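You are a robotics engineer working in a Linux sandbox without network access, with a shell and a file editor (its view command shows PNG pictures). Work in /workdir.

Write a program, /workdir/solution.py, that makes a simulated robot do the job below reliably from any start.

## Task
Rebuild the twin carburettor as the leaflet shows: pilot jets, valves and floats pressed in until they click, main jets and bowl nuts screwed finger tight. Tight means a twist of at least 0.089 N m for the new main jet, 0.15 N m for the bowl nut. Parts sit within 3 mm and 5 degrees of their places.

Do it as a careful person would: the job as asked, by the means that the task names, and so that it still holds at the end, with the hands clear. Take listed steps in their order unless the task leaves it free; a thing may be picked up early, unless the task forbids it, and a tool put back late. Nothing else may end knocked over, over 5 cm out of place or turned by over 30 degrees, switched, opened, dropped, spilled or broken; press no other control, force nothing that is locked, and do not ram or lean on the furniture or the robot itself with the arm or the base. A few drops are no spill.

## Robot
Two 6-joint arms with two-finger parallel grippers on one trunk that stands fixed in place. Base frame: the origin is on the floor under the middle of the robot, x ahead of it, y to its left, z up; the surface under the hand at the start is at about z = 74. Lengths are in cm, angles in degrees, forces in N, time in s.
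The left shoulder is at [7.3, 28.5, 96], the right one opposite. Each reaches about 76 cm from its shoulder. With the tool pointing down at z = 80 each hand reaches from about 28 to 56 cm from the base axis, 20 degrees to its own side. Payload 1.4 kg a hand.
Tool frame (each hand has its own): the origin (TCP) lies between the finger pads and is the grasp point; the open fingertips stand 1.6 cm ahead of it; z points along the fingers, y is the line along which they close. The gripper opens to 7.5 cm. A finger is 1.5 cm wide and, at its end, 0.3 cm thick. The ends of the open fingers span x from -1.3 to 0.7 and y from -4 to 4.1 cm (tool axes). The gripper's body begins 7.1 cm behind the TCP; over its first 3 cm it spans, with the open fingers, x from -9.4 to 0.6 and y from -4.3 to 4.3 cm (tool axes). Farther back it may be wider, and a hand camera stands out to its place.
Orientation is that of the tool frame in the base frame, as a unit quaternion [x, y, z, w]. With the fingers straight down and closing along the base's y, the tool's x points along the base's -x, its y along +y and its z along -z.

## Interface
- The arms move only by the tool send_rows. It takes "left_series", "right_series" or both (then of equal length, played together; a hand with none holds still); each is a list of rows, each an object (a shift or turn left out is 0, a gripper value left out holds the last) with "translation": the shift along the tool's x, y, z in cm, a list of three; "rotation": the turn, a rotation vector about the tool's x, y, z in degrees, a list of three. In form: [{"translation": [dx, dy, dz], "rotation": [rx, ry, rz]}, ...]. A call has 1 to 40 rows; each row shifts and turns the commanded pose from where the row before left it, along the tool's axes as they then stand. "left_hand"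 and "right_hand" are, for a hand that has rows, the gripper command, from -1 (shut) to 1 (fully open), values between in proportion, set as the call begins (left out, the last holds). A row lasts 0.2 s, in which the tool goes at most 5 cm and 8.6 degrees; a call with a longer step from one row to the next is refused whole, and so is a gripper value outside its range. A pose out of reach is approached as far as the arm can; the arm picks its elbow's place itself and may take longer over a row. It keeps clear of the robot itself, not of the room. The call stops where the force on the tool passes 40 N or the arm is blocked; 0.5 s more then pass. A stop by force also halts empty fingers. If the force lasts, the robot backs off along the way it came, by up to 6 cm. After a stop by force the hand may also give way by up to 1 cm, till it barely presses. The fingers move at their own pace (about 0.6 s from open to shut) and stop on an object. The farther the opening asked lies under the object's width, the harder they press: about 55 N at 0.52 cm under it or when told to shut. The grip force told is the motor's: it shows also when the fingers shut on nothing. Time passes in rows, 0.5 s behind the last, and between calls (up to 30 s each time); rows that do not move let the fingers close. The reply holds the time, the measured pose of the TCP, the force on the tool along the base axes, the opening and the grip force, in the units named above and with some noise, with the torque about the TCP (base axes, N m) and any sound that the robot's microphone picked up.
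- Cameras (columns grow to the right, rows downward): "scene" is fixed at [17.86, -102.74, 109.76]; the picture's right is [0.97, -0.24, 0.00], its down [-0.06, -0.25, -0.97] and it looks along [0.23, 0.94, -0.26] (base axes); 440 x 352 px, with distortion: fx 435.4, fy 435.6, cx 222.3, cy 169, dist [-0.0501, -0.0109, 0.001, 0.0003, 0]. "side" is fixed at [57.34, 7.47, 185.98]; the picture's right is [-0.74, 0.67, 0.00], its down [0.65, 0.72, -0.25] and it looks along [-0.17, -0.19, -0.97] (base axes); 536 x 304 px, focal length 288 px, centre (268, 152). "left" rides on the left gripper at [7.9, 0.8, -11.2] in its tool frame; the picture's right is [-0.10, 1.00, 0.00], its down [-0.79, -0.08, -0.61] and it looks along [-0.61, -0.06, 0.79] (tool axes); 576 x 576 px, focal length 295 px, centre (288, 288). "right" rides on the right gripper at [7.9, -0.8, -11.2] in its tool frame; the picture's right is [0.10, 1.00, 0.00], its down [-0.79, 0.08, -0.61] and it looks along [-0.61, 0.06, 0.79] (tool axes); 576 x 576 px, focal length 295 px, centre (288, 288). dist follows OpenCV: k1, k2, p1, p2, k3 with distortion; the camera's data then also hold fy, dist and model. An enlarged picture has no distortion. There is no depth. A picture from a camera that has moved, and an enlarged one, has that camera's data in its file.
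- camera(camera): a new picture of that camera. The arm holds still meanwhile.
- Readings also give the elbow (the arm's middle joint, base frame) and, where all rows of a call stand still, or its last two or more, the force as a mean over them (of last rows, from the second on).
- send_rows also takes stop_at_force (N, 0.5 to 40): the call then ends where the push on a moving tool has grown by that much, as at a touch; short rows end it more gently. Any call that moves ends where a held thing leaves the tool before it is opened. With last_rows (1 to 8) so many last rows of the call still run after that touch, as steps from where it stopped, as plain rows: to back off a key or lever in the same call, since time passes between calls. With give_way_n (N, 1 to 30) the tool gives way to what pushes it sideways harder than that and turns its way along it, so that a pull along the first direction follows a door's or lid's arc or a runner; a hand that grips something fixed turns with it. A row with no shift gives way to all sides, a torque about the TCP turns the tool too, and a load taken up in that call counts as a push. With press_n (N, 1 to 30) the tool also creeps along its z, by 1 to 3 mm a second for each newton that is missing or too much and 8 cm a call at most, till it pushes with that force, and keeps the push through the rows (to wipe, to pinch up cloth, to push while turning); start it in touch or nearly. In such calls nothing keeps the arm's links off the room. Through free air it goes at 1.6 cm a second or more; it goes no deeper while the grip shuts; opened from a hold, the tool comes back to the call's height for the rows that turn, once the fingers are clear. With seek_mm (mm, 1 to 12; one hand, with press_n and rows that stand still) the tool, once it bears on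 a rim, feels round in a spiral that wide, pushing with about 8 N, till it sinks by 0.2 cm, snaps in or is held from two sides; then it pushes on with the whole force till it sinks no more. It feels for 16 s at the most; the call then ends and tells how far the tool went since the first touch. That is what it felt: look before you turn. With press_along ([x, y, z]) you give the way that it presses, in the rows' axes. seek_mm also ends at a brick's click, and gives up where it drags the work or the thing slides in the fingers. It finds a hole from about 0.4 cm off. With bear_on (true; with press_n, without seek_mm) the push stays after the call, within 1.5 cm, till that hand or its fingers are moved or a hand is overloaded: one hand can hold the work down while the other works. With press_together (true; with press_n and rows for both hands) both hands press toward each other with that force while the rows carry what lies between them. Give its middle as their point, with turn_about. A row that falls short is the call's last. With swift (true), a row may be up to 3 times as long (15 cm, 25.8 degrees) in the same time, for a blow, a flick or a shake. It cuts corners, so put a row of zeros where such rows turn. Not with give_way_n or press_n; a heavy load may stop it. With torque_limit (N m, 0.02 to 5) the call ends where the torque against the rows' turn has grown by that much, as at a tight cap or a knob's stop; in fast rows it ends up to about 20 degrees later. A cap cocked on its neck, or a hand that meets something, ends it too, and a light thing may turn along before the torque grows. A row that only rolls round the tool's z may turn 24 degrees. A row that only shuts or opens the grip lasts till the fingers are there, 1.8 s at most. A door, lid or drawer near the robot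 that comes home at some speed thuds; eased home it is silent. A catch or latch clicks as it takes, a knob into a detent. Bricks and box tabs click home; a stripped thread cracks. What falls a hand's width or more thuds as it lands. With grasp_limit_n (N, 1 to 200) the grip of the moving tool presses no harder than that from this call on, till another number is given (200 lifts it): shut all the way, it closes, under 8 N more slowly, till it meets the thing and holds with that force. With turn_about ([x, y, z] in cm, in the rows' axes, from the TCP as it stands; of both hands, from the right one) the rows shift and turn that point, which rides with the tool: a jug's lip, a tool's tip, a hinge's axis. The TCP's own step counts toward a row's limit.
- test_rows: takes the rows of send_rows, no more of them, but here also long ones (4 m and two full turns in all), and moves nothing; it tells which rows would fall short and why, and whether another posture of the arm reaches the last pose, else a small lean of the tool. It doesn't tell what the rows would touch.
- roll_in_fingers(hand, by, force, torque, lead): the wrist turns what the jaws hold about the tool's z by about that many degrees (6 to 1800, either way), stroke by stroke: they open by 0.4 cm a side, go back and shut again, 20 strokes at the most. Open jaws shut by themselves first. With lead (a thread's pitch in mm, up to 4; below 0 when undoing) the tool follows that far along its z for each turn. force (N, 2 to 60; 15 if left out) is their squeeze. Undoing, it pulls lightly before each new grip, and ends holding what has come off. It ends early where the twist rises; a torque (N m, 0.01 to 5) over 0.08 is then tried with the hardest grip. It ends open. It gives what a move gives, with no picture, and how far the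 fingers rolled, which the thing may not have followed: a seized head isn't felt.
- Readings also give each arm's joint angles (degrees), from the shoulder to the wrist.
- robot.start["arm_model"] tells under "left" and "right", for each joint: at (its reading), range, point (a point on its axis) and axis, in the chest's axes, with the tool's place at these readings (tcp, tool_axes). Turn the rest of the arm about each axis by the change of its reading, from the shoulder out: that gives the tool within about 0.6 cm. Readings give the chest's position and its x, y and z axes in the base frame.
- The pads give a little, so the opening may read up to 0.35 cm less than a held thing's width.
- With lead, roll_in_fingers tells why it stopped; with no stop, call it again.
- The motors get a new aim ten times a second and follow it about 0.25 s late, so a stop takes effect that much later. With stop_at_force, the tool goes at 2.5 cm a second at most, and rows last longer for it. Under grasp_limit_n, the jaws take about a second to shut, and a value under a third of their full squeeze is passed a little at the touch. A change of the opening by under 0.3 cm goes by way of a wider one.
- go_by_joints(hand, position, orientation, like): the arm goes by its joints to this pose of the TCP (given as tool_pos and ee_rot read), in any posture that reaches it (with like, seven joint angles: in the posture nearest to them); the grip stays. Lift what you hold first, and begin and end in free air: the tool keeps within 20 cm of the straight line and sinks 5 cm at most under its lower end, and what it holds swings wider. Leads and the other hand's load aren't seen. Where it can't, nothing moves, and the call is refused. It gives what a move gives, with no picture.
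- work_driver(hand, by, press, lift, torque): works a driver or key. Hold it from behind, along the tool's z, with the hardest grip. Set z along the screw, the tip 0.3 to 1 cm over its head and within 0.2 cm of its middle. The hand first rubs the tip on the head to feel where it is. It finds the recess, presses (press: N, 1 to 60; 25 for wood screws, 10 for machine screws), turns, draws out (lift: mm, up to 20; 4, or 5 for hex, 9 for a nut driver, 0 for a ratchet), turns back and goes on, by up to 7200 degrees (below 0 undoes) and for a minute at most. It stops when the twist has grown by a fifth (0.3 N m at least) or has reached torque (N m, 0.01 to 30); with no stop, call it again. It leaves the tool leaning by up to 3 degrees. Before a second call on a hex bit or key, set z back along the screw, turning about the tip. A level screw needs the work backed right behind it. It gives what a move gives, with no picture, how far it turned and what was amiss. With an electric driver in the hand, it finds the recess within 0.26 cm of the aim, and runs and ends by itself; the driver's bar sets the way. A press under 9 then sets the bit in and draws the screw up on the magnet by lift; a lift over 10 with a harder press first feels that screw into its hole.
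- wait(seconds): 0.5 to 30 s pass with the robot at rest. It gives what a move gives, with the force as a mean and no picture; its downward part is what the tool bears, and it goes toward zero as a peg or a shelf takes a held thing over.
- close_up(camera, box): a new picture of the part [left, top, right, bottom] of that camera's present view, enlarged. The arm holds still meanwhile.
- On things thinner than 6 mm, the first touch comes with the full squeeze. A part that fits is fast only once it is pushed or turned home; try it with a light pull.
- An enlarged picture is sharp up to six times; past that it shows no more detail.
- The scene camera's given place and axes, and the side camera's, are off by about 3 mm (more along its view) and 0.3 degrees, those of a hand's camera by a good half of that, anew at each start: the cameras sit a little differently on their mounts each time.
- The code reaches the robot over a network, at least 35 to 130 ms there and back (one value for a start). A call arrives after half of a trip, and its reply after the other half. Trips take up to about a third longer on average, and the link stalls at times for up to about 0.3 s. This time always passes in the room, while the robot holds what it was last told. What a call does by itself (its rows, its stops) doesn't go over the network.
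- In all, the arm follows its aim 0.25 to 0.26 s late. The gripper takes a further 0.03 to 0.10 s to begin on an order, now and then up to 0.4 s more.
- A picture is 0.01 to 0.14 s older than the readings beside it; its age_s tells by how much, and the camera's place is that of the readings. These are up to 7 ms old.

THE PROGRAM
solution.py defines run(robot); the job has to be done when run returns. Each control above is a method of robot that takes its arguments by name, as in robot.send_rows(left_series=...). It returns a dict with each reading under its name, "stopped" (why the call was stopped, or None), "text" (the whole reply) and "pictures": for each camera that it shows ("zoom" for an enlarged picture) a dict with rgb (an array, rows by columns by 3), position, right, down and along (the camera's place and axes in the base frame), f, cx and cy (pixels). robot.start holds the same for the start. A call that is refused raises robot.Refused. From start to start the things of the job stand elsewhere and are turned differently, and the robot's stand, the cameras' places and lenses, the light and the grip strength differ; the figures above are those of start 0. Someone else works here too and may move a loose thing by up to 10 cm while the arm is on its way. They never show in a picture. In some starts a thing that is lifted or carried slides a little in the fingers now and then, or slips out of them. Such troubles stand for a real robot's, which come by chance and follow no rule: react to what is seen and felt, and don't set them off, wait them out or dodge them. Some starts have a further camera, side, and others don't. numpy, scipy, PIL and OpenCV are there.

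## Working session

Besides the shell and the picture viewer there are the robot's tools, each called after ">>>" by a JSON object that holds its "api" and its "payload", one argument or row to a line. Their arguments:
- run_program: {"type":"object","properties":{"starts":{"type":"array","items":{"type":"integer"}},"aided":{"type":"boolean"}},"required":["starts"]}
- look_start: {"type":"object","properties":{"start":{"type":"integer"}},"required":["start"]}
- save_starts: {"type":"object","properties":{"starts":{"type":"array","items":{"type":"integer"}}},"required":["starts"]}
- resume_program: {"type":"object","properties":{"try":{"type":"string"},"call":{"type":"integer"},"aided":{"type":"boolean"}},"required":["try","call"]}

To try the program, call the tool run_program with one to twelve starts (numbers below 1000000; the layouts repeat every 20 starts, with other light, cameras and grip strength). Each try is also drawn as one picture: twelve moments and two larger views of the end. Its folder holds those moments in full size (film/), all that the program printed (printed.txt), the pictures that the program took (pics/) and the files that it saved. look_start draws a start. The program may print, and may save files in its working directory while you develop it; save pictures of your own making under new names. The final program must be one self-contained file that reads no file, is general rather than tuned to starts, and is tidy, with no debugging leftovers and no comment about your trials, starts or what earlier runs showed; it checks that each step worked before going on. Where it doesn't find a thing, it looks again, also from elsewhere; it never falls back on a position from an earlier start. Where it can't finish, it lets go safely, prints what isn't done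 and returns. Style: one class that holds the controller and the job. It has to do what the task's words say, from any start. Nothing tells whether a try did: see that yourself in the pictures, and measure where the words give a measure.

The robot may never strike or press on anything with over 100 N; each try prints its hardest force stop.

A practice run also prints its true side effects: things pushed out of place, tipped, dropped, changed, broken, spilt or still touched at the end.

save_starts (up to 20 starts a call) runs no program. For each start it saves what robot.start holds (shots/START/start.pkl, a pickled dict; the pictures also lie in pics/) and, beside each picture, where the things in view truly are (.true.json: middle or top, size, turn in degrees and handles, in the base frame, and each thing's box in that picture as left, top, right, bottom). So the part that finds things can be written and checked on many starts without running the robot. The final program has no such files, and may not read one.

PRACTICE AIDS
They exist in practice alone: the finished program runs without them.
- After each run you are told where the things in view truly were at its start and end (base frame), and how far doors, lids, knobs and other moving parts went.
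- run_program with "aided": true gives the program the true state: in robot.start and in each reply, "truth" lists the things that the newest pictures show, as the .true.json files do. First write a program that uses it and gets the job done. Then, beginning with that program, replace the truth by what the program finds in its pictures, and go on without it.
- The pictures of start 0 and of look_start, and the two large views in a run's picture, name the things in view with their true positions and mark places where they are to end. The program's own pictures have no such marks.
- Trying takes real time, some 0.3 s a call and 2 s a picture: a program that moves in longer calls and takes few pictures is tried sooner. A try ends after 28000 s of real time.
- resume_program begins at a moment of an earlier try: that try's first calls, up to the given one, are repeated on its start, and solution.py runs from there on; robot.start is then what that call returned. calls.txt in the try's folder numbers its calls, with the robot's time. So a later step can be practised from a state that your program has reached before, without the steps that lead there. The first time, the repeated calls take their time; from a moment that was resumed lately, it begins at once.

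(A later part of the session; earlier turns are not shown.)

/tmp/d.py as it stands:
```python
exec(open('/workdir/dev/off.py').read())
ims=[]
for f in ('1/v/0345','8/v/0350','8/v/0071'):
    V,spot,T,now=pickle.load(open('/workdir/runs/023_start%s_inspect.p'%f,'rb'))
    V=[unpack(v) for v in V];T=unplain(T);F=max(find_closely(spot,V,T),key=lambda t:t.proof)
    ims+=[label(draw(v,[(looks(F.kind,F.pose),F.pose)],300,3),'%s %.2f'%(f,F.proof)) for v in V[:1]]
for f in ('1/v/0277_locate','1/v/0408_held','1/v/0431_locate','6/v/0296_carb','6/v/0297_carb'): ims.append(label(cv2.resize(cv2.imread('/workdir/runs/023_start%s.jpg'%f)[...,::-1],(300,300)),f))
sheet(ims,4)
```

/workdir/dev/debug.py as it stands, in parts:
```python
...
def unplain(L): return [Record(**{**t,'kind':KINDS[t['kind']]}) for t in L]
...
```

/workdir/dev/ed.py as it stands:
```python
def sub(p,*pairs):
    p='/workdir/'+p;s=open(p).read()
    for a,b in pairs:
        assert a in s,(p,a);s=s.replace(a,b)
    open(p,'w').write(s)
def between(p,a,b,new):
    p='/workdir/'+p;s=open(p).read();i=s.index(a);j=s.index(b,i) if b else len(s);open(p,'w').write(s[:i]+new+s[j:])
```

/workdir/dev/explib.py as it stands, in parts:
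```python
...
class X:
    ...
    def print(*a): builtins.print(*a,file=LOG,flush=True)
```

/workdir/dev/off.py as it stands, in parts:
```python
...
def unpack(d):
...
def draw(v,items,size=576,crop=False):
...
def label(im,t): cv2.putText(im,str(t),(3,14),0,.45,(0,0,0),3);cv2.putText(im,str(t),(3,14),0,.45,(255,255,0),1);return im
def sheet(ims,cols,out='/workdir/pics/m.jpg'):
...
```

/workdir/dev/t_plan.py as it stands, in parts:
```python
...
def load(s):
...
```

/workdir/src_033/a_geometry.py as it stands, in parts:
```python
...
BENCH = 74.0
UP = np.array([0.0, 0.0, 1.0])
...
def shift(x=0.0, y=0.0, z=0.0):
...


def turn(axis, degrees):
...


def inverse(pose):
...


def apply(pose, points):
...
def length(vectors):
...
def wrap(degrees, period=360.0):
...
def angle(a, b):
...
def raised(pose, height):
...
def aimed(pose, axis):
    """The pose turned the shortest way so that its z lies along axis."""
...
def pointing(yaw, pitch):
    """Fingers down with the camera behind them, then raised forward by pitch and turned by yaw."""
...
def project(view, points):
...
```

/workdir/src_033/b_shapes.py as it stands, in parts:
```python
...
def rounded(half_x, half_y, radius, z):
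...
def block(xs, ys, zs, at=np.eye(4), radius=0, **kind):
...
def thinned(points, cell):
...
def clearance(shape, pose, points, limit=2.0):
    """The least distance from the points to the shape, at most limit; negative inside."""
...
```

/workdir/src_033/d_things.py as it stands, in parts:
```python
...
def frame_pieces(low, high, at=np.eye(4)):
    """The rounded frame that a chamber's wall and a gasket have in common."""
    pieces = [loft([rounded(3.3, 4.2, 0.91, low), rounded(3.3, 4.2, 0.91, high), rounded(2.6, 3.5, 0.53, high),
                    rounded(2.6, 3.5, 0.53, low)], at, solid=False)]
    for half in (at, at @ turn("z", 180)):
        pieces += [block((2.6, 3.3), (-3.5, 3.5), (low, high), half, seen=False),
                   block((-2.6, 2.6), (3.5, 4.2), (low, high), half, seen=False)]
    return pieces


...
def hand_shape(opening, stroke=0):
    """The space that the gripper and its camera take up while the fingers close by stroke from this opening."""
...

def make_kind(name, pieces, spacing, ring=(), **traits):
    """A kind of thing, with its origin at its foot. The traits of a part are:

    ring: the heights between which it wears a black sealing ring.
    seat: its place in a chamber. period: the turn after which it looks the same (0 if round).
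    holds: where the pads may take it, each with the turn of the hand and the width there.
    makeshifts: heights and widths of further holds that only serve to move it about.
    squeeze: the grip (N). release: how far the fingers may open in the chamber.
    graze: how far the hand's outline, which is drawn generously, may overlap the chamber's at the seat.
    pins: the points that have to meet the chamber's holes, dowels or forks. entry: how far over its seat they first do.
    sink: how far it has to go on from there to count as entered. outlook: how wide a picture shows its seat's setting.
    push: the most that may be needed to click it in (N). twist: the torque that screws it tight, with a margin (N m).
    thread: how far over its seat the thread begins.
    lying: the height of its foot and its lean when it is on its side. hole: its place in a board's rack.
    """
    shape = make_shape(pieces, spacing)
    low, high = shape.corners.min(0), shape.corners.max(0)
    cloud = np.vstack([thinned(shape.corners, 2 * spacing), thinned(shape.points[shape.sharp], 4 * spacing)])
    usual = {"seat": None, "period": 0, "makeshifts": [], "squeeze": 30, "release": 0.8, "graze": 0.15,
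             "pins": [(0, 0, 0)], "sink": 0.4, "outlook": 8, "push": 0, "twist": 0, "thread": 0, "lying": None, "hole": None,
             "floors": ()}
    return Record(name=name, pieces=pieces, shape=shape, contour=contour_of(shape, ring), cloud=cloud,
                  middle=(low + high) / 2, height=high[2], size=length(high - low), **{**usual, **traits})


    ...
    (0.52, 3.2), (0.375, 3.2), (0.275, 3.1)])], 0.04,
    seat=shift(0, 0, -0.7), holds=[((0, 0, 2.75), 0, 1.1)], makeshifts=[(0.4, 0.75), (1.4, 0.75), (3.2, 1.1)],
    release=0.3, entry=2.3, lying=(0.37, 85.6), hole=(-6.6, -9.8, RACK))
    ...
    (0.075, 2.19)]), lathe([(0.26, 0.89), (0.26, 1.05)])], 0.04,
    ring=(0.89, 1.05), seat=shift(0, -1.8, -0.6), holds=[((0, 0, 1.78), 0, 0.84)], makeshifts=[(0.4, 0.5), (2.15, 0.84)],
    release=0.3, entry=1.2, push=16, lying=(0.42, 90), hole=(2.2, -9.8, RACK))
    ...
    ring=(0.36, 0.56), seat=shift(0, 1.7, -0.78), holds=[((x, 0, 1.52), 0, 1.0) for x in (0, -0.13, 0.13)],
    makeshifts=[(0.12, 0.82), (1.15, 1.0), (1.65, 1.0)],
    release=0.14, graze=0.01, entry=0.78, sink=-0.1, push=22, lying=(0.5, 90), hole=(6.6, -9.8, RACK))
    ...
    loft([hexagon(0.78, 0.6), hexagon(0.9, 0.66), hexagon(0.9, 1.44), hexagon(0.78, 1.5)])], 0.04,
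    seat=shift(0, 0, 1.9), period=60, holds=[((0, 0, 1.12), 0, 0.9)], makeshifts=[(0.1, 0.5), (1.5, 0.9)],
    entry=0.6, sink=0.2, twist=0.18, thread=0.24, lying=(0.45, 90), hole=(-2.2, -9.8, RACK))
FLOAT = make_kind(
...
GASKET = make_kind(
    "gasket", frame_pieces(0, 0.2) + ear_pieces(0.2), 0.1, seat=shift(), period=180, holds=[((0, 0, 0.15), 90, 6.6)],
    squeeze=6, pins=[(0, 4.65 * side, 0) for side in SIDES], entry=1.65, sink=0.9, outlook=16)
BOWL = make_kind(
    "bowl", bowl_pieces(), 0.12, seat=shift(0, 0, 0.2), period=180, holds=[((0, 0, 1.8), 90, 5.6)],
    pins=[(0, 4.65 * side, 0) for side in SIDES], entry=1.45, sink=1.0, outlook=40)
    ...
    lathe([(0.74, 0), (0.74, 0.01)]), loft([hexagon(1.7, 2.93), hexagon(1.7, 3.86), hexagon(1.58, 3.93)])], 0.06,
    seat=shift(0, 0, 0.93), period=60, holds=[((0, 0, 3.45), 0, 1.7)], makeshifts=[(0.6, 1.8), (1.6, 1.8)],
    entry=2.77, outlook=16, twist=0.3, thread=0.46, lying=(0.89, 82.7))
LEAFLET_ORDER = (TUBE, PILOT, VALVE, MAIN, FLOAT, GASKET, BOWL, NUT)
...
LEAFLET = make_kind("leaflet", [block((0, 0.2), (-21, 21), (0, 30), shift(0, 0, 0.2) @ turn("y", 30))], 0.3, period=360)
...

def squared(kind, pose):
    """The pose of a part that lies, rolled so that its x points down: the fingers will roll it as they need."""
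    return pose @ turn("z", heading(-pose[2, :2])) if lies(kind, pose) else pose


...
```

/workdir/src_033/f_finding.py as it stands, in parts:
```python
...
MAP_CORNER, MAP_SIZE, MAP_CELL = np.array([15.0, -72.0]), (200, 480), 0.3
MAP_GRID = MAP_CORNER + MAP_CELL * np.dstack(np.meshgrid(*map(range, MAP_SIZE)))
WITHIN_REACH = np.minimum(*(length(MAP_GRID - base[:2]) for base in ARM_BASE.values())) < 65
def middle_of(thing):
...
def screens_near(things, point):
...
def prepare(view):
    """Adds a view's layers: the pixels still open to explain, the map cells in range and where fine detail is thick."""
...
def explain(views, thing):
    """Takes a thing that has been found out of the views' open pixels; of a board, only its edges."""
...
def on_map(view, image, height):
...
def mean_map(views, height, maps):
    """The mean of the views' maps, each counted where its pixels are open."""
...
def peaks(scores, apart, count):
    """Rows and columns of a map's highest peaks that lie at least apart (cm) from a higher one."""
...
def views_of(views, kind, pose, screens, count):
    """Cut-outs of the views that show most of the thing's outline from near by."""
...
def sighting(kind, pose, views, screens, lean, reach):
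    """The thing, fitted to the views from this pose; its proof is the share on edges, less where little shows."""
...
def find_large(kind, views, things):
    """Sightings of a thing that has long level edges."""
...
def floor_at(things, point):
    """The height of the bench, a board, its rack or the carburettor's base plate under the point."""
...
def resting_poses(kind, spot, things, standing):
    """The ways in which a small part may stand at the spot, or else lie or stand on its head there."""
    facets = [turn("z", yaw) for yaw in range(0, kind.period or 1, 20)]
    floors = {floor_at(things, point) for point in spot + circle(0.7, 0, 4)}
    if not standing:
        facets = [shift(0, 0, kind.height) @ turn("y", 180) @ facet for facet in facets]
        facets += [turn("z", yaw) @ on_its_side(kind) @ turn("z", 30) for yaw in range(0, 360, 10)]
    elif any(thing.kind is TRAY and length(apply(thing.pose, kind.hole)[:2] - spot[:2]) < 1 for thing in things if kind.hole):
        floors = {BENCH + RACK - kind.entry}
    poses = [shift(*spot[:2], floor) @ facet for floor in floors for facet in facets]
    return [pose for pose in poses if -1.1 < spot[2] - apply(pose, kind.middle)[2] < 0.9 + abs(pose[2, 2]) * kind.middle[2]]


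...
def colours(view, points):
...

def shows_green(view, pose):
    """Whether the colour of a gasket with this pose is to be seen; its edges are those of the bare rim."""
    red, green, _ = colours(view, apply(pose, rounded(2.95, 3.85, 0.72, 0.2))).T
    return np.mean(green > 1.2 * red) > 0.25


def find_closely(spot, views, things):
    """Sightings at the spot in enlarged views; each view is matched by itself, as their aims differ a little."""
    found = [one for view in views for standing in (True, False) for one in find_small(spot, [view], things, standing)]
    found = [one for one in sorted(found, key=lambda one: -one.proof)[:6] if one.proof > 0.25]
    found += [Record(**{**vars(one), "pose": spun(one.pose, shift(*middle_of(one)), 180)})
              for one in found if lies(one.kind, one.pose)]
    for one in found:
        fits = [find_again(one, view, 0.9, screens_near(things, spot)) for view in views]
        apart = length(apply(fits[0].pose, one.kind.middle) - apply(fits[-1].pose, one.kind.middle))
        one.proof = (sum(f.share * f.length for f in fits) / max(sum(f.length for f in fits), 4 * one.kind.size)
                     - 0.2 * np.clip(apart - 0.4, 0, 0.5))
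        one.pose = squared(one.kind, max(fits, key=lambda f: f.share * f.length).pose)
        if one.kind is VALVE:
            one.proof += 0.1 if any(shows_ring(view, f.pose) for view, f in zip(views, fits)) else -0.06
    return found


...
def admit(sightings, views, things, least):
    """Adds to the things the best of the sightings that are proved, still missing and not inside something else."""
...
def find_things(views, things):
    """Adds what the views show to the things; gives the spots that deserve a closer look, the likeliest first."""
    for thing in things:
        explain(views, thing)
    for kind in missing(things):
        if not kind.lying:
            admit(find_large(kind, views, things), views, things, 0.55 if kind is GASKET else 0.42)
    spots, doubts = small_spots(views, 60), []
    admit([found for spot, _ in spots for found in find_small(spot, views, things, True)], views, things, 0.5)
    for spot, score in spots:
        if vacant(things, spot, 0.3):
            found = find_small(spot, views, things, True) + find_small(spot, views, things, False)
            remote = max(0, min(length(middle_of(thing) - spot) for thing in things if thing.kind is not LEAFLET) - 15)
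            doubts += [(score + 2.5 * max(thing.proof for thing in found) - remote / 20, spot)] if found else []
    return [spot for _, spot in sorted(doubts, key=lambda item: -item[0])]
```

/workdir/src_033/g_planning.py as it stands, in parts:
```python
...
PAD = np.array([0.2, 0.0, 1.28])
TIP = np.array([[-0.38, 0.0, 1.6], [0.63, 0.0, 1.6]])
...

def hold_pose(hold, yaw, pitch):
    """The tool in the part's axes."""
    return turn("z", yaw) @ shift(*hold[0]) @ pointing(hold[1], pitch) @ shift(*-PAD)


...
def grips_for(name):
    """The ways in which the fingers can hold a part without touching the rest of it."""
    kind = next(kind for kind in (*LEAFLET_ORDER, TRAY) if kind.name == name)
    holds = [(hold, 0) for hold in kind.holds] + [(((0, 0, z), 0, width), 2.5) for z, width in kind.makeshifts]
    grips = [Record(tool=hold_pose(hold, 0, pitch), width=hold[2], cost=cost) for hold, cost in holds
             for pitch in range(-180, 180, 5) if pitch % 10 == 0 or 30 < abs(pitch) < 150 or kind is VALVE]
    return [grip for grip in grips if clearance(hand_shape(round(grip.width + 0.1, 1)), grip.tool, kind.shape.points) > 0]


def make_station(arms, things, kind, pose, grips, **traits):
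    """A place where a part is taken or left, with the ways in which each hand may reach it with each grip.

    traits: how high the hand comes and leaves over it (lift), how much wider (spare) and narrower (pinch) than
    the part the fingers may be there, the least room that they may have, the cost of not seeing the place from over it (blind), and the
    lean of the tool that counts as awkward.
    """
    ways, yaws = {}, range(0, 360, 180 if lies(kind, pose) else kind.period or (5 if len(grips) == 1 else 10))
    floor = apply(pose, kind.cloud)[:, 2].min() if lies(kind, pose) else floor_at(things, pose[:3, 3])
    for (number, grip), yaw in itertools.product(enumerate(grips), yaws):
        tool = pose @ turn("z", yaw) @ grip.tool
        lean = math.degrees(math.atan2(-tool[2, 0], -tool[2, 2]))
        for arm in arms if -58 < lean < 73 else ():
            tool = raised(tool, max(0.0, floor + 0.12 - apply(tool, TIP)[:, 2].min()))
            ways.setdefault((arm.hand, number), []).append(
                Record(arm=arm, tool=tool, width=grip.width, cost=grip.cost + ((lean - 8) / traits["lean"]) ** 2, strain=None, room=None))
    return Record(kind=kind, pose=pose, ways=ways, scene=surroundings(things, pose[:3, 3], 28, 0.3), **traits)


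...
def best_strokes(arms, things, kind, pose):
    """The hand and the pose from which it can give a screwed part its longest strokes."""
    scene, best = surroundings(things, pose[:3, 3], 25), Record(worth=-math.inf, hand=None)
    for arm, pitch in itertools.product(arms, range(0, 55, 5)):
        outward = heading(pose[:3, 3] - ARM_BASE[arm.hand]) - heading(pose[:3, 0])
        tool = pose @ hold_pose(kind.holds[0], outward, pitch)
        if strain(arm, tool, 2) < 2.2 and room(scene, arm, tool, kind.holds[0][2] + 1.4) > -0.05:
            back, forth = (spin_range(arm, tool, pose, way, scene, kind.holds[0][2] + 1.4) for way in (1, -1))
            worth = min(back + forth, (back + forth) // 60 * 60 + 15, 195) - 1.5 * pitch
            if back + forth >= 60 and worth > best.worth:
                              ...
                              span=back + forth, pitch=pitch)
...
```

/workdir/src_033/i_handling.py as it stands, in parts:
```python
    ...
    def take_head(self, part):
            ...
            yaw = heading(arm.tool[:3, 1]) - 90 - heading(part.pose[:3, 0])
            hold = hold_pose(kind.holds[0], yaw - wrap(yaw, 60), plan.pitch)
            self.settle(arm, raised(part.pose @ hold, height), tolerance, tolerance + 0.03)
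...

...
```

View /workdir/pics/m.jpg

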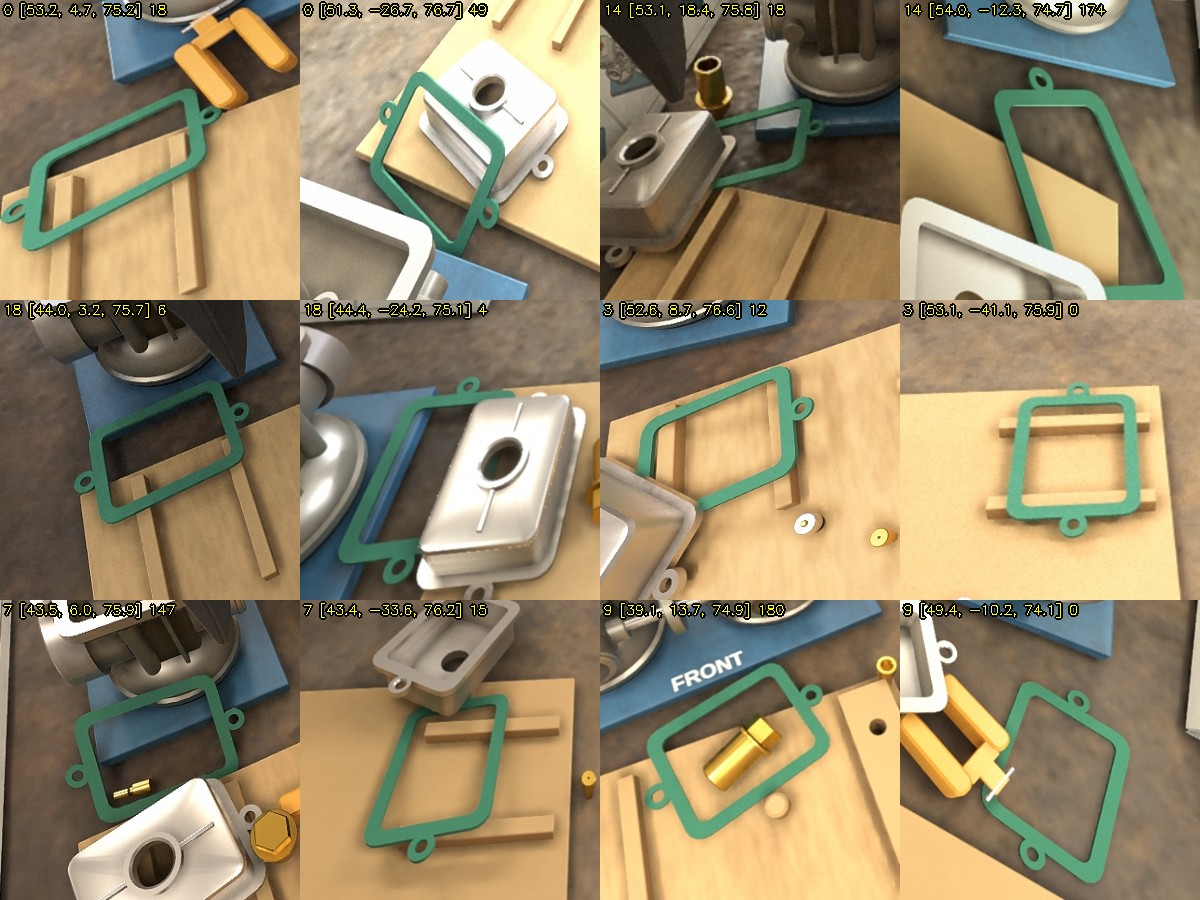

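```bash
cd /workdir && sed -n 1,22p src/a_geometry.py && grep -n "def from_above" -A12 src/*.py && grep -n "def covered" -A12 src/*.py && cat > /tmp/e.py <<'E'
exec(open('/workdir/dev/ed.py').read())
sub('src/d_things.py',
('''                   block((-2.6, 2.6), (3.5, 4.2), (low, high), half, seen=False)]''',
 '''                   block((-3.1, 3.1), (3.5, 4.2), (low, high), half, 0.3, seen=False)]'''),
('''def make_kind(name,''','''def girths(*places):
    """Holds across the axis of a turned part, from their heights and widths."""
    return [((0, 0, z), 0, width) for z, width in places]


def make_kind(name,'''),
('''    makeshifts: heights and widths of further holds that only serve to move it about.''',
 '''    makeshifts: further holds that only serve to move it about. ledge: how low the fingertips may reach at its head.'''),
('"floors": ()}','"floors": (), "ledge": math.inf}'),
('makeshifts=[(0.4, 0.75), (1.4, 0.75), (3.2, 1.1)]','makeshifts=girths((0.4, 0.75), (1.4, 0.75), (3.2, 1.1))'),
('makeshifts=[(0.4, 0.5), (2.15, 0.84)]','makeshifts=girths((0.4, 0.5), (2.15, 0.84))'),
('makeshifts=[(0.12, 0.82), (1.15, 1.0), (1.65, 1.0)]','makeshifts=girths((0.12, 0.82), (1.15, 1.0), (1.65, 1.0))'),
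('makeshifts=[(0.1, 0.5), (1.5, 0.9)],\n    entry','makeshifts=girths((0.1, 0.5), (1.5, 0.9)),\n    ledge=0.68, entry'),
('makeshifts=[(0.6, 1.8), (1.6, 1.8)],\n    entry','makeshifts=girths((0.6, 1.8), (1.6, 1.8)),\n    ledge=3.08, entry'),
('''holds=[((0, 0, 0.15), 90, 6.6)],
''','''holds=[((0, 0, 0.15), 90, 6.6)],
    makeshifts=[((x, y, 0.15), yaw + half, 0.7) for half in (0, 180)
                for x, y, yaw in ((2.95, 0, 90), (2.95, -2.3, 90), (2.95, 2.3, 90), (-1.6, 3.85, 0), (1.6, 3.85, 0))],
'''))
sub('src/g_planning.py',
('''def hold_pose(hold, yaw, pitch):
    """The tool in the part's axes."""
    return turn("z", yaw) @ shift(*hold[0]) @ pointing(hold[1], pitch) @ shift(*-PAD)
''','''def tips_over(tool, level):
    return raised(tool, max(0.0, level - apply(tool, TIP)[:, 2].min()))


def hold_pose(kind, hold, yaw, pitch):
    """The tool in the part's axes."""
    tool = turn("z", yaw) @ shift(*hold[0]) @ pointing(hold[1], pitch) @ shift(*-PAD)
    return tips_over(tool, kind.ledge) if hold[0][2] > kind.ledge else tool
'''),
('''[(((0, 0, z), 0, width), 2.5) for z, width in kind.makeshifts]''','''[(hold, 2.5) for hold in kind.makeshifts]'''),
('tool=hold_pose(hold, 0, pitch)','tool=hold_pose(kind, hold, 0, pitch)'),
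('''    return [grip for grip in grips if clearance(hand_shape(round(grip.width + 0.1, 1)), grip.tool, kind.shape.points) > 0]''',
'''    return [grip for grip in grips
            if clearance(hand_shape(round(grip.width + 0.1, 1)), grip.tool, kind.shape.points) > 0
            and clearance(hand_shape(round(grip.width + 1.4, 1), 1.1), grip.tool, kind.shape.points) > 0.09]'''),
('''            tool = raised(tool, max(0.0, floor + 0.12 - apply(tool, TIP)[:, 2].min()))''','''            tool = tips_over(tool, 0.12 + (floor_at(things, apply(tool, PAD)) if kind is GASKET else floor))'''),
('hold_pose(kind.holds[0], outward, pitch)','hold_pose(kind, kind.holds[0], outward, pitch)'))
sub('src/i_handling.py',('hold_pose(kind.holds[0], yaw','hold_pose(kind, kind.holds[0], yaw'))
sub('src/f_finding.py',
('''def shows_green(view, pose):''','''def is_green(rgb):
    return (rgb[..., 1] > 1.2 * rgb[..., 0] + 3) & (rgb[..., 1] > rgb[..., 2])


def shows_green(view, pose):'''),
('''    red, green, _ = colours(view, apply(pose, rounded(2.95, 3.85, 0.72, 0.2))).T
    return np.mean(green > 1.2 * red) > 0.25
''','''    return is_green(colours(view, apply(pose, rounded(2.95, 3.85, 0.72, 0.2)))).mean() > 0.25


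def frames_through(points):
    """Two poses of a gasket, about a quarter turn apart, whose frames take in most of the points."""
    normal = np.linalg.eigh(np.cov(points.T))[1][:, 0]
    plane = aimed(shift(*points.mean(0)), normal * math.copysign(1, normal[2]))
    moves, options = np.mgrid[-3.6:3.7:0.3, -3.6:3.7:0.3, :1].reshape(3, -1).T, []
    for yaw in range(0, 180, 4):
        local = abs(apply(inverse(plane @ turn("z", yaw)), thinned(points, 0.5)) - moves[:, None])
        scores = np.exp(-(np.maximum(local[..., 0] - 2.95, local[..., 1] - 3.85) / 0.5) ** 2).sum(1)
        options.append((scores.max(), yaw, plane @ turn("z", yaw) @ shift(*moves[scores.argmax()] - GASKET.middle)))
    return [max(options)[2], max(one for one in options if abs(wrap(one[1] - max(options)[1], 180)) > 45)[2]]


def find_gaskets(views, things):
    """Sightings of gaskets, however they lean, in the space that the views agree to be green."""
    greens, found = [np.uint8(is_green(view.rgb)) for view in views], []
    lit = [Record(**{**vars(view), "open": view.open | green}) for view, green in zip(views, greens)]
    votes = np.array([mean_map(lit, z, (on_map(view, green, z) for view, green in zip(views, greens)))
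                      for z in np.arange(0.1, 15, MAP_CELL)]) * WITHIN_REACH
    cells = np.argwhere(votes > 0.6)
    points = (np.r_[MAP_CORNER, BENCH + 0.1] + MAP_CELL * cells[:, ::-1])[np.argsort(-votes[tuple(cells.T)])]
    for thing in things:
        if thing.kind is GASKET or thing.kind is LEAFLET:
            points = points[[clearance(thing.kind.shape, thing.pose, [point]) > 0.5 for point in points]]
    while len(points) > 30 and len(found) < 16:
        near = length(points - points[0]) < 11
        for pose in frames_through(points[near]) if near.sum() > 30 else ():
            screens = screens_near(things, pose[:3, 3])
            found += [sighting(GASKET, pose, views_of(views, GASKET, pose, screens, 5), screens, 8, reach) for reach in (0.4, 0.9)]
        points = points[~near]
    return found
'''),
('''        if not kind.lying:
            admit(find_large(kind, views, things), views, things, 0.55 if kind is GASKET else 0.42)''',
'''        if not kind.lying:
            admit(find_gaskets(views, things) if kind is GASKET else find_large(kind, views, things), views, things, 0.42)'''))
E
python /tmp/e.py; cat > dev/t_green.py <<'E'
exec(open('/workdir/dev/off.py').read())
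ims=[]
for f in sorted(glob.glob('/workdir/runs/%s_start*/v/*_survey.p'%sys.argv[1])):
    n=int(os.path.basename(f)[:4])
    if not int(sys.argv[2])<n<int(sys.argv[3]): continue
    V,T,truth,drops=pickle.load(open(f,'rb'));V=[unpack(v) for v in V];T=[t for t in unplain(T) if t.kind.seat is None]
    for v in V: prepare(v)
    for t in T: explain(V,t)
    admit(find_large(BOWL,V,T),V,T,.42)
    t0=time.time();F=find_gaskets(V,T);print(f.split('/')[3],'%.1fs'%(time.time()-t0),[(t['centre'],t['tilt']) for t in truth if t['name']=='bowl gasket'])
    print('    ',' '.join('%.2f %s %.0f;'%(g.proof,middle_of(g).round(1),angle(g.pose[:3,2],UP)) for g in F[::2]))
    admit(F,V,T,.42)
    for g in T:
        if g.kind is GASKET:
            v=views_of(V,GASKET,g.pose,screens_near(T[:5],g.pose[:3,3]),1)[0];ims.append(label(draw(v,[(GASKET.shape,g.pose)],300,1.1),f.split('/')[3][9:]+' %.2f'%g.proof))
sheet(ims,4)
E
rm -f pics/m.jpg; python dev/t_green.py 033 250 330
```

```text
"""Rebuilds the twin carburettor in the leaflet's order.

Lengths are in cm. Poses are 4 x 4 matrices. Angles are in degrees, except joint vectors (radians).
"""
import collections
import functools
import itertools
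import math
from types import SimpleNamespace as Record

import cv2
import numpy as np
from scipy.fft import fft2, ifft2
from scipy.spatial.transform import Rotation

HANDS = ("left", "right")
BENCH = 74.0
UP = np.array([0.0, 0.0, 1.0])


# ---------------------------------------------------------------- poses

src/a_geometry.py:213:def from_above(view, image, height, corner, size, cell):
src/a_geometry.py-214-    """The image redrawn on a level grid at that height; columns run along x and rows along y."""
src/a_geometry.py-215-    lens = np.array([[view.f, 0, view.centre[0]], [0, view.f, view.centre[1]], [0, 0, 1]])
src/a_geometry.py-216-    grid = np.array([[cell, 0, corner[0]], [0, cell, corner[1]], [0, 0, height], [0, 0, 1]])
src/a_geometry.py-217-    return cv2.warpPerspective(image, lens @ inverse(view.pose)[:3] @ grid, size,
src/a_geometry.py-218-                               flags=cv2.INTER_LINEAR | cv2.WARP_INVERSE_MAP)
src/e_calibration.py:14:def covered(view, shape, pose, margin=0.0):
src/e_calibration.py-15-    """A mask of the pixels that the shape's solids cover, grown by about margin (cm)."""
src/e_calibration.py-16-    mask = np.zeros(view.rgb.shape[:2], np.uint8)
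src/e_calibration.py-17-    for corners in shape.hulls:
src/e_calibration.py-18-        depth = apply(inverse(view.pose) @ pose, corners)[:, 2]
src/e_calibration.py-19-        if depth.min() > 1:
src/e_calibration.py-20-            hull = cv2.convexHull(np.round(project(view, apply(pose, corners))).astype(np.int32))
src/e_calibration.py-21-            cv2.fillConvexPoly(mask, hull, 1)
src/e_calibration.py-22-            cv2.polylines(mask, [hull], True, 1, 1 + int(2 * margin * view.f / depth.mean()))
src/e_calibration.py-23-    return mask > 0
src/e_calibration.py-24-
src/e_calibration.py-25-
src/e_calibration.py-26-def bench_features(view):
033_start0 6.0s [([53.2, 4.7, 75.2], 18), ([51.3, -26.7, 76.7], 49)]
     0.22 [53.4  4.7 75.6] 31; 0.20 [53.6  5.5 75.7] 35; 0.15 [ 50.7 -27.   77.7] 65; 0.15 [ 49.7 -26.3  77.6] 64; 0.13 [47.9  1.5 84.6] 79; 0.13 [47.9  2.6 84.2] 80; 0.13 [ 46.4 -25.5  84. ] 84; 0.17 [ 46.3 -24.2  84.3] 83;
033_start14 5.4s [([53.1, 18.4, 75.8], 18), ([54.0, -12.3, 74.7], 174)]
     0.24 [ 54.7 -12.1  75.4] 23; 0.26 [ 53.5 -11.8  75.8] 22; 0.16 [52.7 18.2 76.4] 50; 0.17 [52.3 17.7 76.4] 49; 0.31 [ 58.9 -44.   77.1] 47; 0.32 [ 60.  -44.3  76.1] 48; 0.15 [47.2 20.5 85.9] 53; 0.17 [47.6 19.6 85.1] 51;
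033_start18 6.5s [([44.0, 3.2, 75.7], 6), ([44.4, -24.2, 75.1], 4)]
     0.20 [42.9  2.2 75.9] 37; 0.24 [42.   1.5 76. ] 37; 0.09 [ 42.9 -23.7  78.3] 58; 0.12 [ 42.5 -24.   79.1] 55; 0.40 [ 53.9 -58.4  76.4] 36; 0.47 [ 52.9 -58.6  76.8] 37; 0.13 [59.2 13.8 79.2] 56; 0.13 [58.8 14.1 79.1] 57;
033_start3 5.5s [([52.6, 8.7, 76.6], 12), ([53.1, -41.1, 75.9], 0)]
     0.22 [53.2  8.1 75.7] 51; 0.17 [53.   9.  75.4] 46; 0.30 [ 53.3 -41.6  76.1] 14; 0.24 [ 52.7 -42.6  76. ] 21; 0.14 [ 48.  -21.3  84.9] 53; 0.14 [ 48.3 -22.1  84.3] 54; 0.36 [ 62.1 -58.6  78. ] 46; 0.34 [ 61.4 -58.5  78.5] 46;
033_start7 6.5s [([43.5, 6.0, 75.9], 147), ([43.4, -33.6, 76.2], 15)]
     0.34 [ 42.7 -33.5  76.8] 15; 0.29 [ 42.5 -32.7  76.7] 14; 0.20 [42.9  4.5 76.8] 50; 0.19 [42.2  4.9 77.8] 47; 0.39 [ 53.7 -54.   76.2] 37; 0.38 [ 53.6 -54.   76.3] 37; 0.15 [36.9  5.2 84.8] 77; 0.16 [38.3 11.2 84. ] 72;
033_start9 6.1s [([39.1, 13.7, 74.9], 180), ([49.4, -10.2, 74.1], 0)]
     0.38 [40.3 13.1 75.5] 21; 0.26 [39.3 13.9 75.6] 19; 0.21 [ 50.  -11.6  75.9] 39; 0.17 [ 49.1 -12.2  76.6] 41; 0.35 [ 58.5 -49.5  77.2] 45; 0.42 [ 58.8 -49.7  76.9] 41; 0.09 [43.2  1.3 83.1] 67; 0.12 [42.6  0.9 83.4] 78;
```

View /workdir/pics/m.jpg

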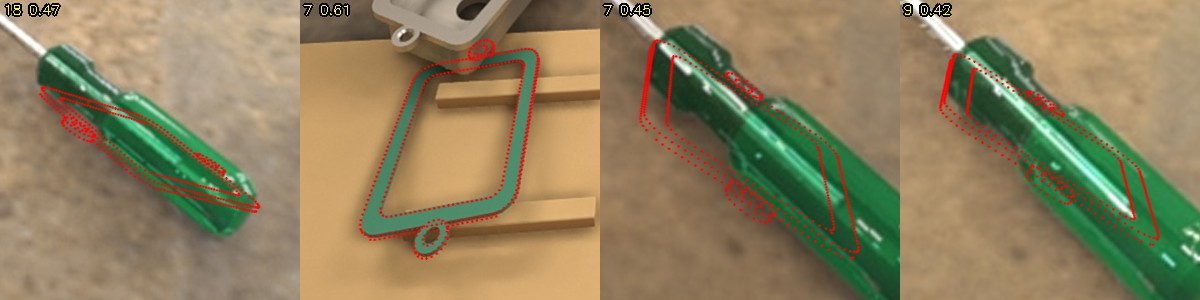

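```bash
cd /workdir && cat > /tmp/e.py <<'E'
exec(open('/workdir/dev/ed.py').read())
between('src/f_finding.py','def frames_through','def find_closely','''def green_frame(spot, views):
    """The pose near the spot at which the views show a gasket's frame green and its hole not, after how well they do."""
    ring = np.vstack([np.linspace(a, b, 6, False) for a, b in itertools.pairwise(rounded(2.9, 3.8, 0, 0.1)[[3, 0, 1, 2, 3]])])
    marks, signs = np.vstack([ring, 0.65 * ring]), np.repeat([1, -1], len(ring)) / len(ring) / len(views)
    chance, states = np.random.default_rng(0), np.tile([*spot, 0, 0, 0], (150, 1))
    for spread in (2, *np.geomspace(0.7, 0.06, 14)):
        states = np.repeat(states, 20, axis=0) + chance.normal(0, spread, (20 * len(states), 6)) * [1, 1, 0.7, 15, 15, 25]
        turns = Rotation.from_euler("XYZ", states[:, 3:], degrees=True).as_matrix()
        points, scores = marks @ turns.transpose(0, 2, 1) + states[:, None, :3], 0
        for view in views:
            blur = (0.15 + 0.3 * spread) * view.f / length(spot - view.pose[:3, 3])
            pixels = project(view, points.reshape(-1, 3)).reshape(len(states), -1, 2).astype(np.float32)
            green = cv2.GaussianBlur(np.float32(is_green(view.rgb)), (0, 0), blur)
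            scores += cv2.remap(green, pixels, None, cv2.INTER_LINEAR) @ signs
        states = states[np.argsort(-scores)[:50]]
    return scores.max(), shift(*states[0, :3]) @ turn("x", states[0, 3]) @ turn("y", states[0, 4]) @ turn("z", states[0, 5])


def find_gaskets(views, things):
    """Sightings of gaskets, however they lean, at the places that the views agree to be green."""
    greens, heights, found = [np.uint8(is_green(view.rgb)) for view in views], np.arange(0.1, 15, 0.6), []
    lit = [Record(**{**vars(view), "open": view.open | green}) for view, green in zip(views, greens)]
    votes = np.array([cv2.GaussianBlur(mean_map(lit, z, (on_map(view, green, z) for view, green in zip(views, greens))) ** 8,
                                       (0, 0), 3 / MAP_CELL) for z in heights])
    for row, column in peaks(votes.sum(0) * WITHIN_REACH, 4, 5):
        spot = np.r_[MAP_GRID[row, column], BENCH + heights[votes[:, row, column].argmax()]]
        screens = screens_near(things, spot)
        if shown := views_of(views, GASKET, shift(*spot + UP), screens, 6):
            score, pose = green_frame(spot, shown)
            if "T" in DEBUG: print('      ', spot.round(1), round(score, 2), len(shown))
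            found += [sighting(GASKET, pose, shown, screens, 8, reach) for reach in (0.3, 0.6) if score > 0.25]
    return found


''')
E
python /tmp/e.py; sed -i 's/^ims=\[\]$/ims=[];DEBUG="T"/' dev/t_green.py;sed -i 's/F\[::2\]/F/' dev/t_green.py; rm -f pics/m.jpg; python dev/t_green.py 033 250 330
```

```text
       [ 49.2 -26.4  78.9] 0.31 5
       [51.   5.7 75.9] 0.74 6
       [ 63.3 -58.5  78.9] 0.3 2
033_start0 2.5s [([53.2, 4.7, 75.2], 18), ([51.3, -26.7, 76.7], 49)]
     0.27 [ 50.6 -25.5  78.1] 71; 0.27 [ 50.5 -25.5  78.2] 73; 0.64 [53.9  5.1 75.1] 18; 0.64 [53.9  5.1 75.1] 18; 0.19 [ 66.2 -63.3  78.2] 74; 0.18 [ 66.2 -63.1  78.3] 69;
       [ 58.8 -45.6  74.7] 0.26 6
       [51.  16.2 76.5] 0.46 6
       [52.8 -9.6 74.7] 0.59 6
       [64.8 30.  77.7] 0.02 6
033_start14 3.1s [([53.1, 18.4, 75.8], 18), ([54.0, -12.3, 74.7], 174)]
     0.14 [ 60.3 -40.5  73.3] 25; 0.14 [ 60.3 -40.4  73.4] 29; 0.52 [53.5 18.3 75.8] 18; 0.52 [53.5 18.3 75.8] 18; 0.59 [ 54.2 -12.5  74.8] 6; 0.60 [ 54.2 -12.5  74.8] 6;
       [ 52.8 -59.1  75.9] 0.31 3
       [41.7  1.8 75.9] 0.78 6
       [ 41.7 -22.2  75.3] 0.37 6
       [ 70.8 -34.8  87.3] 0.19 3
       [56.7 15.  80.7] 0.04 6
033_start18 3.1s [([44.0, 3.2, 75.7], 6), ([44.4, -24.2, 75.1], 4)]
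     0.12 [ 50.1 -58.3  72.5] 75; 0.12 [ 50.3 -58.2  72.7] 76; 0.76 [42.9  3.4 75.7] 6; 0.76 [42.9  3.4 75.7] 6; 0.39 [ 43.6 -24.   75.1] 5; 0.39 [ 43.6 -24.   75.1] 5;
       [50.4  7.5 77.1] 0.7 6
       [ 50.7 -41.4  75.9] 0.77 6
       [ 62.1 -59.1  78.9] 0.3 2
       [ 47.1 -24.   86.7] 0.11 5
       [ 66.6 -22.2  77.1] 0.01 6
033_start3 3.2s [([52.6, 8.7, 76.6], 12), ([53.1, -41.1, 75.9], 0)]
     0.70 [52.8  8.3 76.6] 12; 0.70 [52.8  8.3 76.6] 12; 0.72 [ 53.  -41.5  75.8] 0; 0.72 [ 53.  -41.5  75.8] 0; 0.12 [ 65.3 -62.7  78.6] 95; 0.13 [ 65.3 -62.8  78.5] 95;
       [41.1  4.8 75.9] 0.68 6
       [ 52.2 -55.2  75.3] 0.31 3
       [ 40.2 -33.6  77.1] 0.68 6
       [ 70.8 -33.3  87.3] 0.19 3
       [57.  20.7 80.1] 0.04 6
033_start7 3.0s [([43.5, 6.0, 75.9], 147), ([43.4, -33.6, 76.2], 15)]
     0.75 [43.   6.  75.8] 33; 0.75 [43.   6.  75.8] 33; 0.10 [ 50.7 -53.1  72.9] 76; 0.11 [ 50.7 -53.1  72.9] 75; 0.67 [ 42.7 -33.5  76.1] 16; 0.67 [ 42.7 -33.5  76.1] 16;
       [ 59.4 -50.1  74.7] 0.28 5
       [39.3 10.2 74.7] 0.76 6
       [ 50.7 -10.5  74.1] 0.67 6
       [ 70.8 -31.2  88.5] 0.19 3
       [65.7 31.5 74.7] 0.02 2
033_start9 2.7s [([39.1, 13.7, 74.9], 180), ([49.4, -10.2, 74.1], 0)]
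     0.11 [ 60.3 -46.8  72.6] 77; 0.12 [ 60.2 -46.8  72.5] 80; 0.72 [40.3 12.8 74.8] 1; 0.71 [40.3 12.8 74.8] 1; 0.71 [ 49.9 -11.3  74.1] 0; 0.71 [ 49.9 -11.3  74.1] 0;
```

View /workdir/pics/m.jpg

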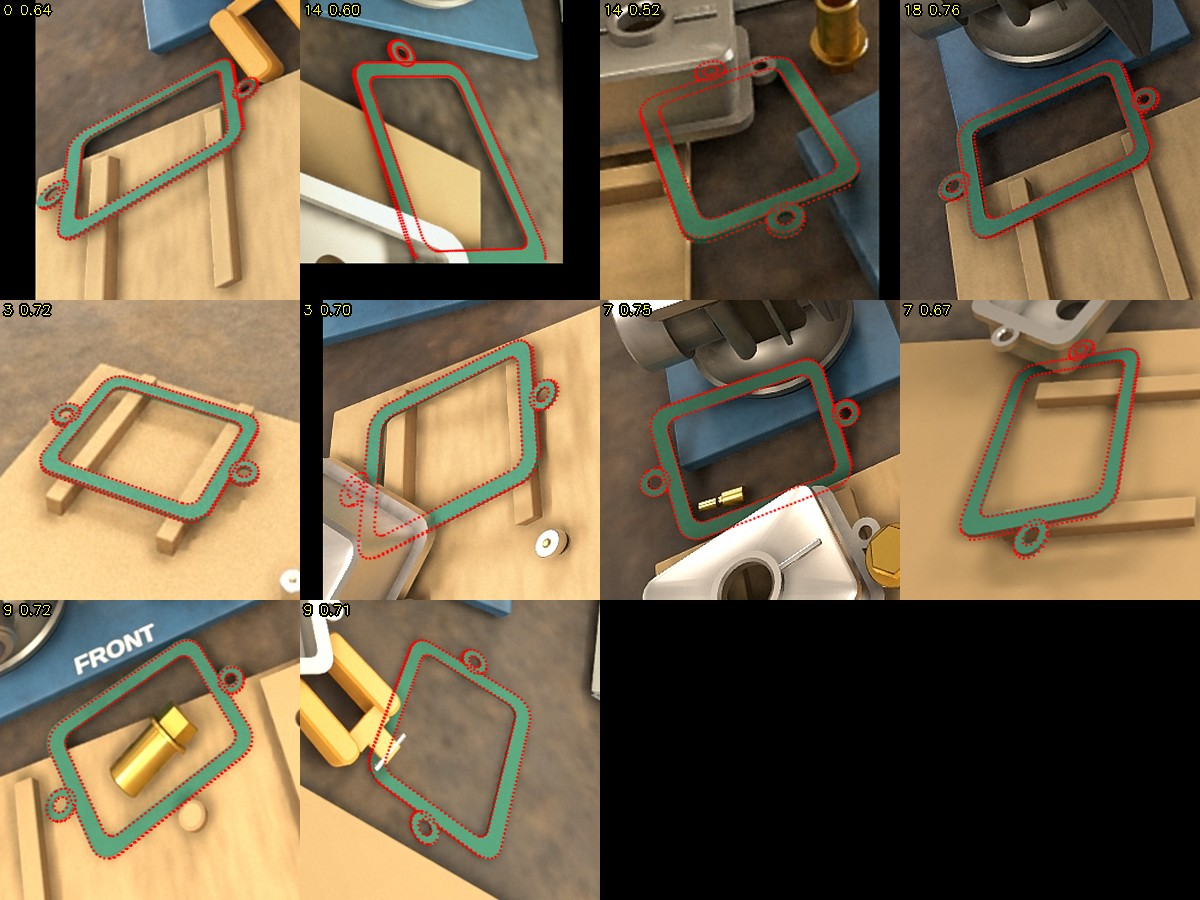

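```bash
cd /workdir && cat > /tmp/e.py <<'E'
exec(open('/workdir/dev/ed.py').read())
between('src/f_finding.py','''        spot = np.r_[MAP_GRID[row, column], BENCH + heights[votes''','def find_closely','''        pose = shift(*MAP_GRID[row, column], BENCH + 0.5 + heights[votes[:, row, column].argmax()])
        screens, score = screens_near(things, pose[:3, 3]), 1
        for _ in range(3):
            if score > 0.2 and (shown := views_of(views, GASKET, pose, screens, 6)):
                score, pose = green_frame(pose[:3, 3], shown)
                found += [sighting(GASKET, pose, shown, screens, 8, 0.4)] if score > 0.25 else []
    return found


''')
sub('src/f_finding.py',('''    return scores.max(), shift(*states[0, :3]) @ turn("x", states[0, 3]) @ turn("y", states[0, 4]) @ turn("z", states[0, 5])
''','''    pose = shift(*states[0, :3]) @ turn("x", states[0, 3]) @ turn("y", states[0, 4]) @ turn("z", states[0, 5])
    return scores.max(), pose if pose[2, 2] > 0 else pose @ upturned(GASKET)
'''),('shift(0, 0, kind.height) @ turn("y", 180) @ facet','upturned(kind) @ facet'))
sub('src/d_things.py',('def squared(','''def upturned(kind):
    return shift(0, 0, kind.height) @ turn("y", 180)


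def squared('''))
E
python /tmp/e.py; rm -f pics/m.jpg; python dev/t_green.py 033 250 330 | grep -v "^       "; cat dev/t_find.py; cat dev/t_why.py
```

```text
033_start0 4.1s [([53.2, 4.7, 75.2], 18), ([51.3, -26.7, 76.7], 49)]
     0.27 [ 50.6 -25.5  78.1] 72; 0.27 [ 50.7 -25.5  78.1] 71; 0.27 [ 50.6 -25.5  78.1] 72; 0.66 [53.9  5.1 75.1] 18; 0.65 [53.9  5.1 75.1] 18; 0.66 [53.9  5.1 75.1] 18; 0.20 [ 66.6 -59.2  80.4] 68; 0.15 [ 66.1 -63.2  78. ] 86; 0.17 [ 66.5 -63.   77.8] 81;
033_start14 4.9s [([53.1, 18.4, 75.8], 18), ([54.0, -12.3, 74.7], 174)]
     0.15 [ 60.3 -40.5  73.1] 29; 0.14 [ 60.5 -40.6  72.9] 36; 0.15 [ 60.5 -40.4  73.2] 29; 0.51 [53.5 18.3 75.8] 18; 0.59 [53.5 18.3 75.8] 18; 0.59 [53.5 18.3 75.8] 18; 0.60 [ 54.2 -12.5  74.8] 6; 0.58 [ 54.2 -12.4  74.8] 6; 0.58 [ 54.2 -12.4  74.8] 6;
033_start18 4.6s [([44.0, 3.2, 75.7], 6), ([44.4, -24.2, 75.1], 4)]
     0.14 [ 52.4 -57.   72.6] 59; 0.75 [42.9  3.4 75.7] 6; 0.75 [42.9  3.4 75.7] 6; 0.75 [42.9  3.4 75.7] 6; 0.39 [ 43.6 -24.   75.1] 5; 0.46 [ 43.6 -24.   75.1] 5; 0.46 [ 43.6 -24.   75.1] 5;
033_start3 4.9s [([52.6, 8.7, 76.6], 12), ([53.1, -41.1, 75.9], 0)]
     0.70 [52.8  8.3 76.6] 12; 0.70 [52.8  8.3 76.6] 12; 0.70 [52.8  8.3 76.6] 12; 0.72 [ 53.  -41.5  75.8] 0; 0.72 [ 53.  -41.5  75.8] 0; 0.72 [ 53.  -41.5  75.8] 0; 0.12 [ 65.2 -62.6  78.7] 95; 0.10 [ 66.2 -62.6  78.1] 83; 0.13 [ 65.3 -62.7  78.6] 95;
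033_start7 4.8s [([43.5, 6.0, 75.9], 147), ([43.4, -33.6, 76.2], 15)]
     0.75 [43.   6.  75.8] 33; 0.76 [43.   6.  75.8] 33; 0.76 [43.   6.  75.8] 33; 0.11 [ 51.9 -52.8  72.2] 82; 0.67 [ 42.7 -33.5  76.1] 16; 0.65 [ 42.7 -33.5  76.1] 16; 0.65 [ 42.7 -33.5  76.1] 16;
033_start9 4.7s [([39.1, 13.7, 74.9], 180), ([49.4, -10.2, 74.1], 0)]
     0.11 [ 60.3 -46.8  72.7] 77; 0.10 [ 60.2 -47.1  72.6] 80; 0.11 [ 60.3 -47.1  72.5] 80; 0.72 [40.3 12.8 74.8] 1; 0.71 [40.3 12.8 74.8] 1; 0.71 [40.3 12.8 74.8] 1; 0.71 [ 49.9 -11.3  74.1] 0; 0.67 [ 49.9 -11.3  74.1] 0; 0.67 [ 49.9 -11.3  74.1] 0;
exec(open('/workdir/dev/off.py').read())
def aligned(S,things):
    A=[];B=[]
    for g in things:
        if g.kind.name in('gasket','bowl','float'):
            A.append(min((t['centre'] for t in S.truth if NAMES.get(t['name']) is g.kind),key=lambda c:length(c-middle_of(g)))[:2]);B.append(middle_of(g)[:2])
    M=cv2.estimateAffinePartial2D(np.array(A),np.array(B))[0]
    return [Record(kind=NAMES[t['name']],c=np.r_[M@np.r_[t['centre'][:2],1],t['centre'][2]],tilt=t['tilt'],yaw=t['yaw']) for t in S.truth if t['name'] in NAMES and t['name']!='twin carburettor']
for s in map(int,sys.argv[1:]):
    S=survey(s);things=[Record(kind=STAND,pose=np.eye(4),chamber=None)];t=time.time();[prepare(v) for v in S.views];P=find_things(S.views,things);T=aligned(S,things)
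    o='%d %.0fs missing %s; min %s;'%(s,time.time()-t,[k.name for k in missing(things)],' '.join('%.0f'%(100*min([t.proof for t in things if t.kind is k]+[1])) for k in LEAFLET_ORDER))
    for t in things[5:]:
        if t.kind is not NUT and not any(g.kind is t.kind and length(g.c-middle_of(t))<.6 for g in T): o+=' extra %s %s %.2f;'%(t.kind.name,middle_of(t).round(),t.proof)
    for g in T:
        if not any(g.kind is t.kind and length(g.c-middle_of(t))<.6 for t in things): o+=' LOST %s rank %s;'%(g.kind.name,[i for i,p in enumerate(P) if length((p-g.c)[:2])<1.6])
    print(o,resource.getrusage(0).ru_maxrss//1024,flush=True)
    pickle.dump([(t.kind.name,t.pose) for t in things],open('/workdir/dev/found/%d.p'%s,'wb'))
__name__='x';exec(open('/workdir/dev/t_plan.py').read())
for a in sys.argv[1:]:
    s,n=a.split(':');s=int(s);things,arms=load(s)
    for p in things:
        if n in p.kind.name and (lies(p.kind,p.pose) or p.pose[0,3]<21):
            oth=[t for t in things if t is not p]
            st=rest_station(arms,oth,p.kind,p.pose);st.least=-1.5
            print(s,p.kind.name,middle_of(p).round(1),'axis',p.pose[:3,2].round(2),'yaw',round(heading(p.pose[:3,2])),'in tray',[apply(inverse(t.pose),apply(p.pose,[[0,0,0],[0,0,p.kind.height]])).round(2).tolist() for t in things if t.kind is TRAY and length((t.pose-p.pose)[:3,3])<20])
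            W=[w for w in (best_way(st,key) for key in sorted(st.ways)) if w.cost<math.inf]
            for w in sorted(W,key=lambda w:-w.room)[:6]:
                why=min((room(surroundings([t],p.pose[:3,3],30),w.arm,w.tool,w.width+.3,.55),t.kind.name) for t in oth)
                print('   ',w.arm.hand,'lean %.0f room %.2f'%(lean(w.tool),w.room),'pad',apply(inverse(p.pose)@w.tool,PAD).round(2),'yaw',round(heading(w.tool[:3,1])-90),why)
```

```bash
cd /workdir && cat > /tmp/t.py <<'E'
exec(open('/workdir/dev/off.py').read())
f=[f for f in sorted(glob.glob('/workdir/runs/033_start0/v/*_survey.p')) if 250<int(os.path.basename(f)[:4])<330][0]
V,T,truth,drops=pickle.load(open(f,'rb'));V=[unpack(v) for v in V];T=[t for t in unplain(T) if t.kind.seat is None]
for v in V: prepare(v)
for t in T: explain(V,t)
admit(find_large(BOWL,V,T),V,T,.42)
pose=shift(50.6,-25.5,78.1);sc=screens_near(T,pose[:3,3]);S=views_of(V,GASKET,pose,sc,6)
for p in ((50.6,-25.5,78.1),(52,-26,76.7),(53,-27,76.7)):
    s,P=green_frame(np.array(p),S);print(s,P[:3,3],angle(P[:3,2],UP))
ims=[draw(v,[(GASKET.shape,P)],250,1.3) for v in S]+[np.ascontiguousarray(cv2.resize(np.uint8(is_green(v.rgb))[...,None].repeat(3,2)*255,(250,250))[::-1,::-1]) for v in S]
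sheet(ims,len(S))
E
rm -f pics/m.jpg; python /tmp/t.py
```

```text
0.391859219853561 [ 50.55 -25.58  78.13] 70.56112824073962
0.5991946068296476 [ 52.08 -26.43  76.43] 50.675555889630076
0.5999317720915924 [ 52.06 -26.45  76.47] 50.327720362223474
```

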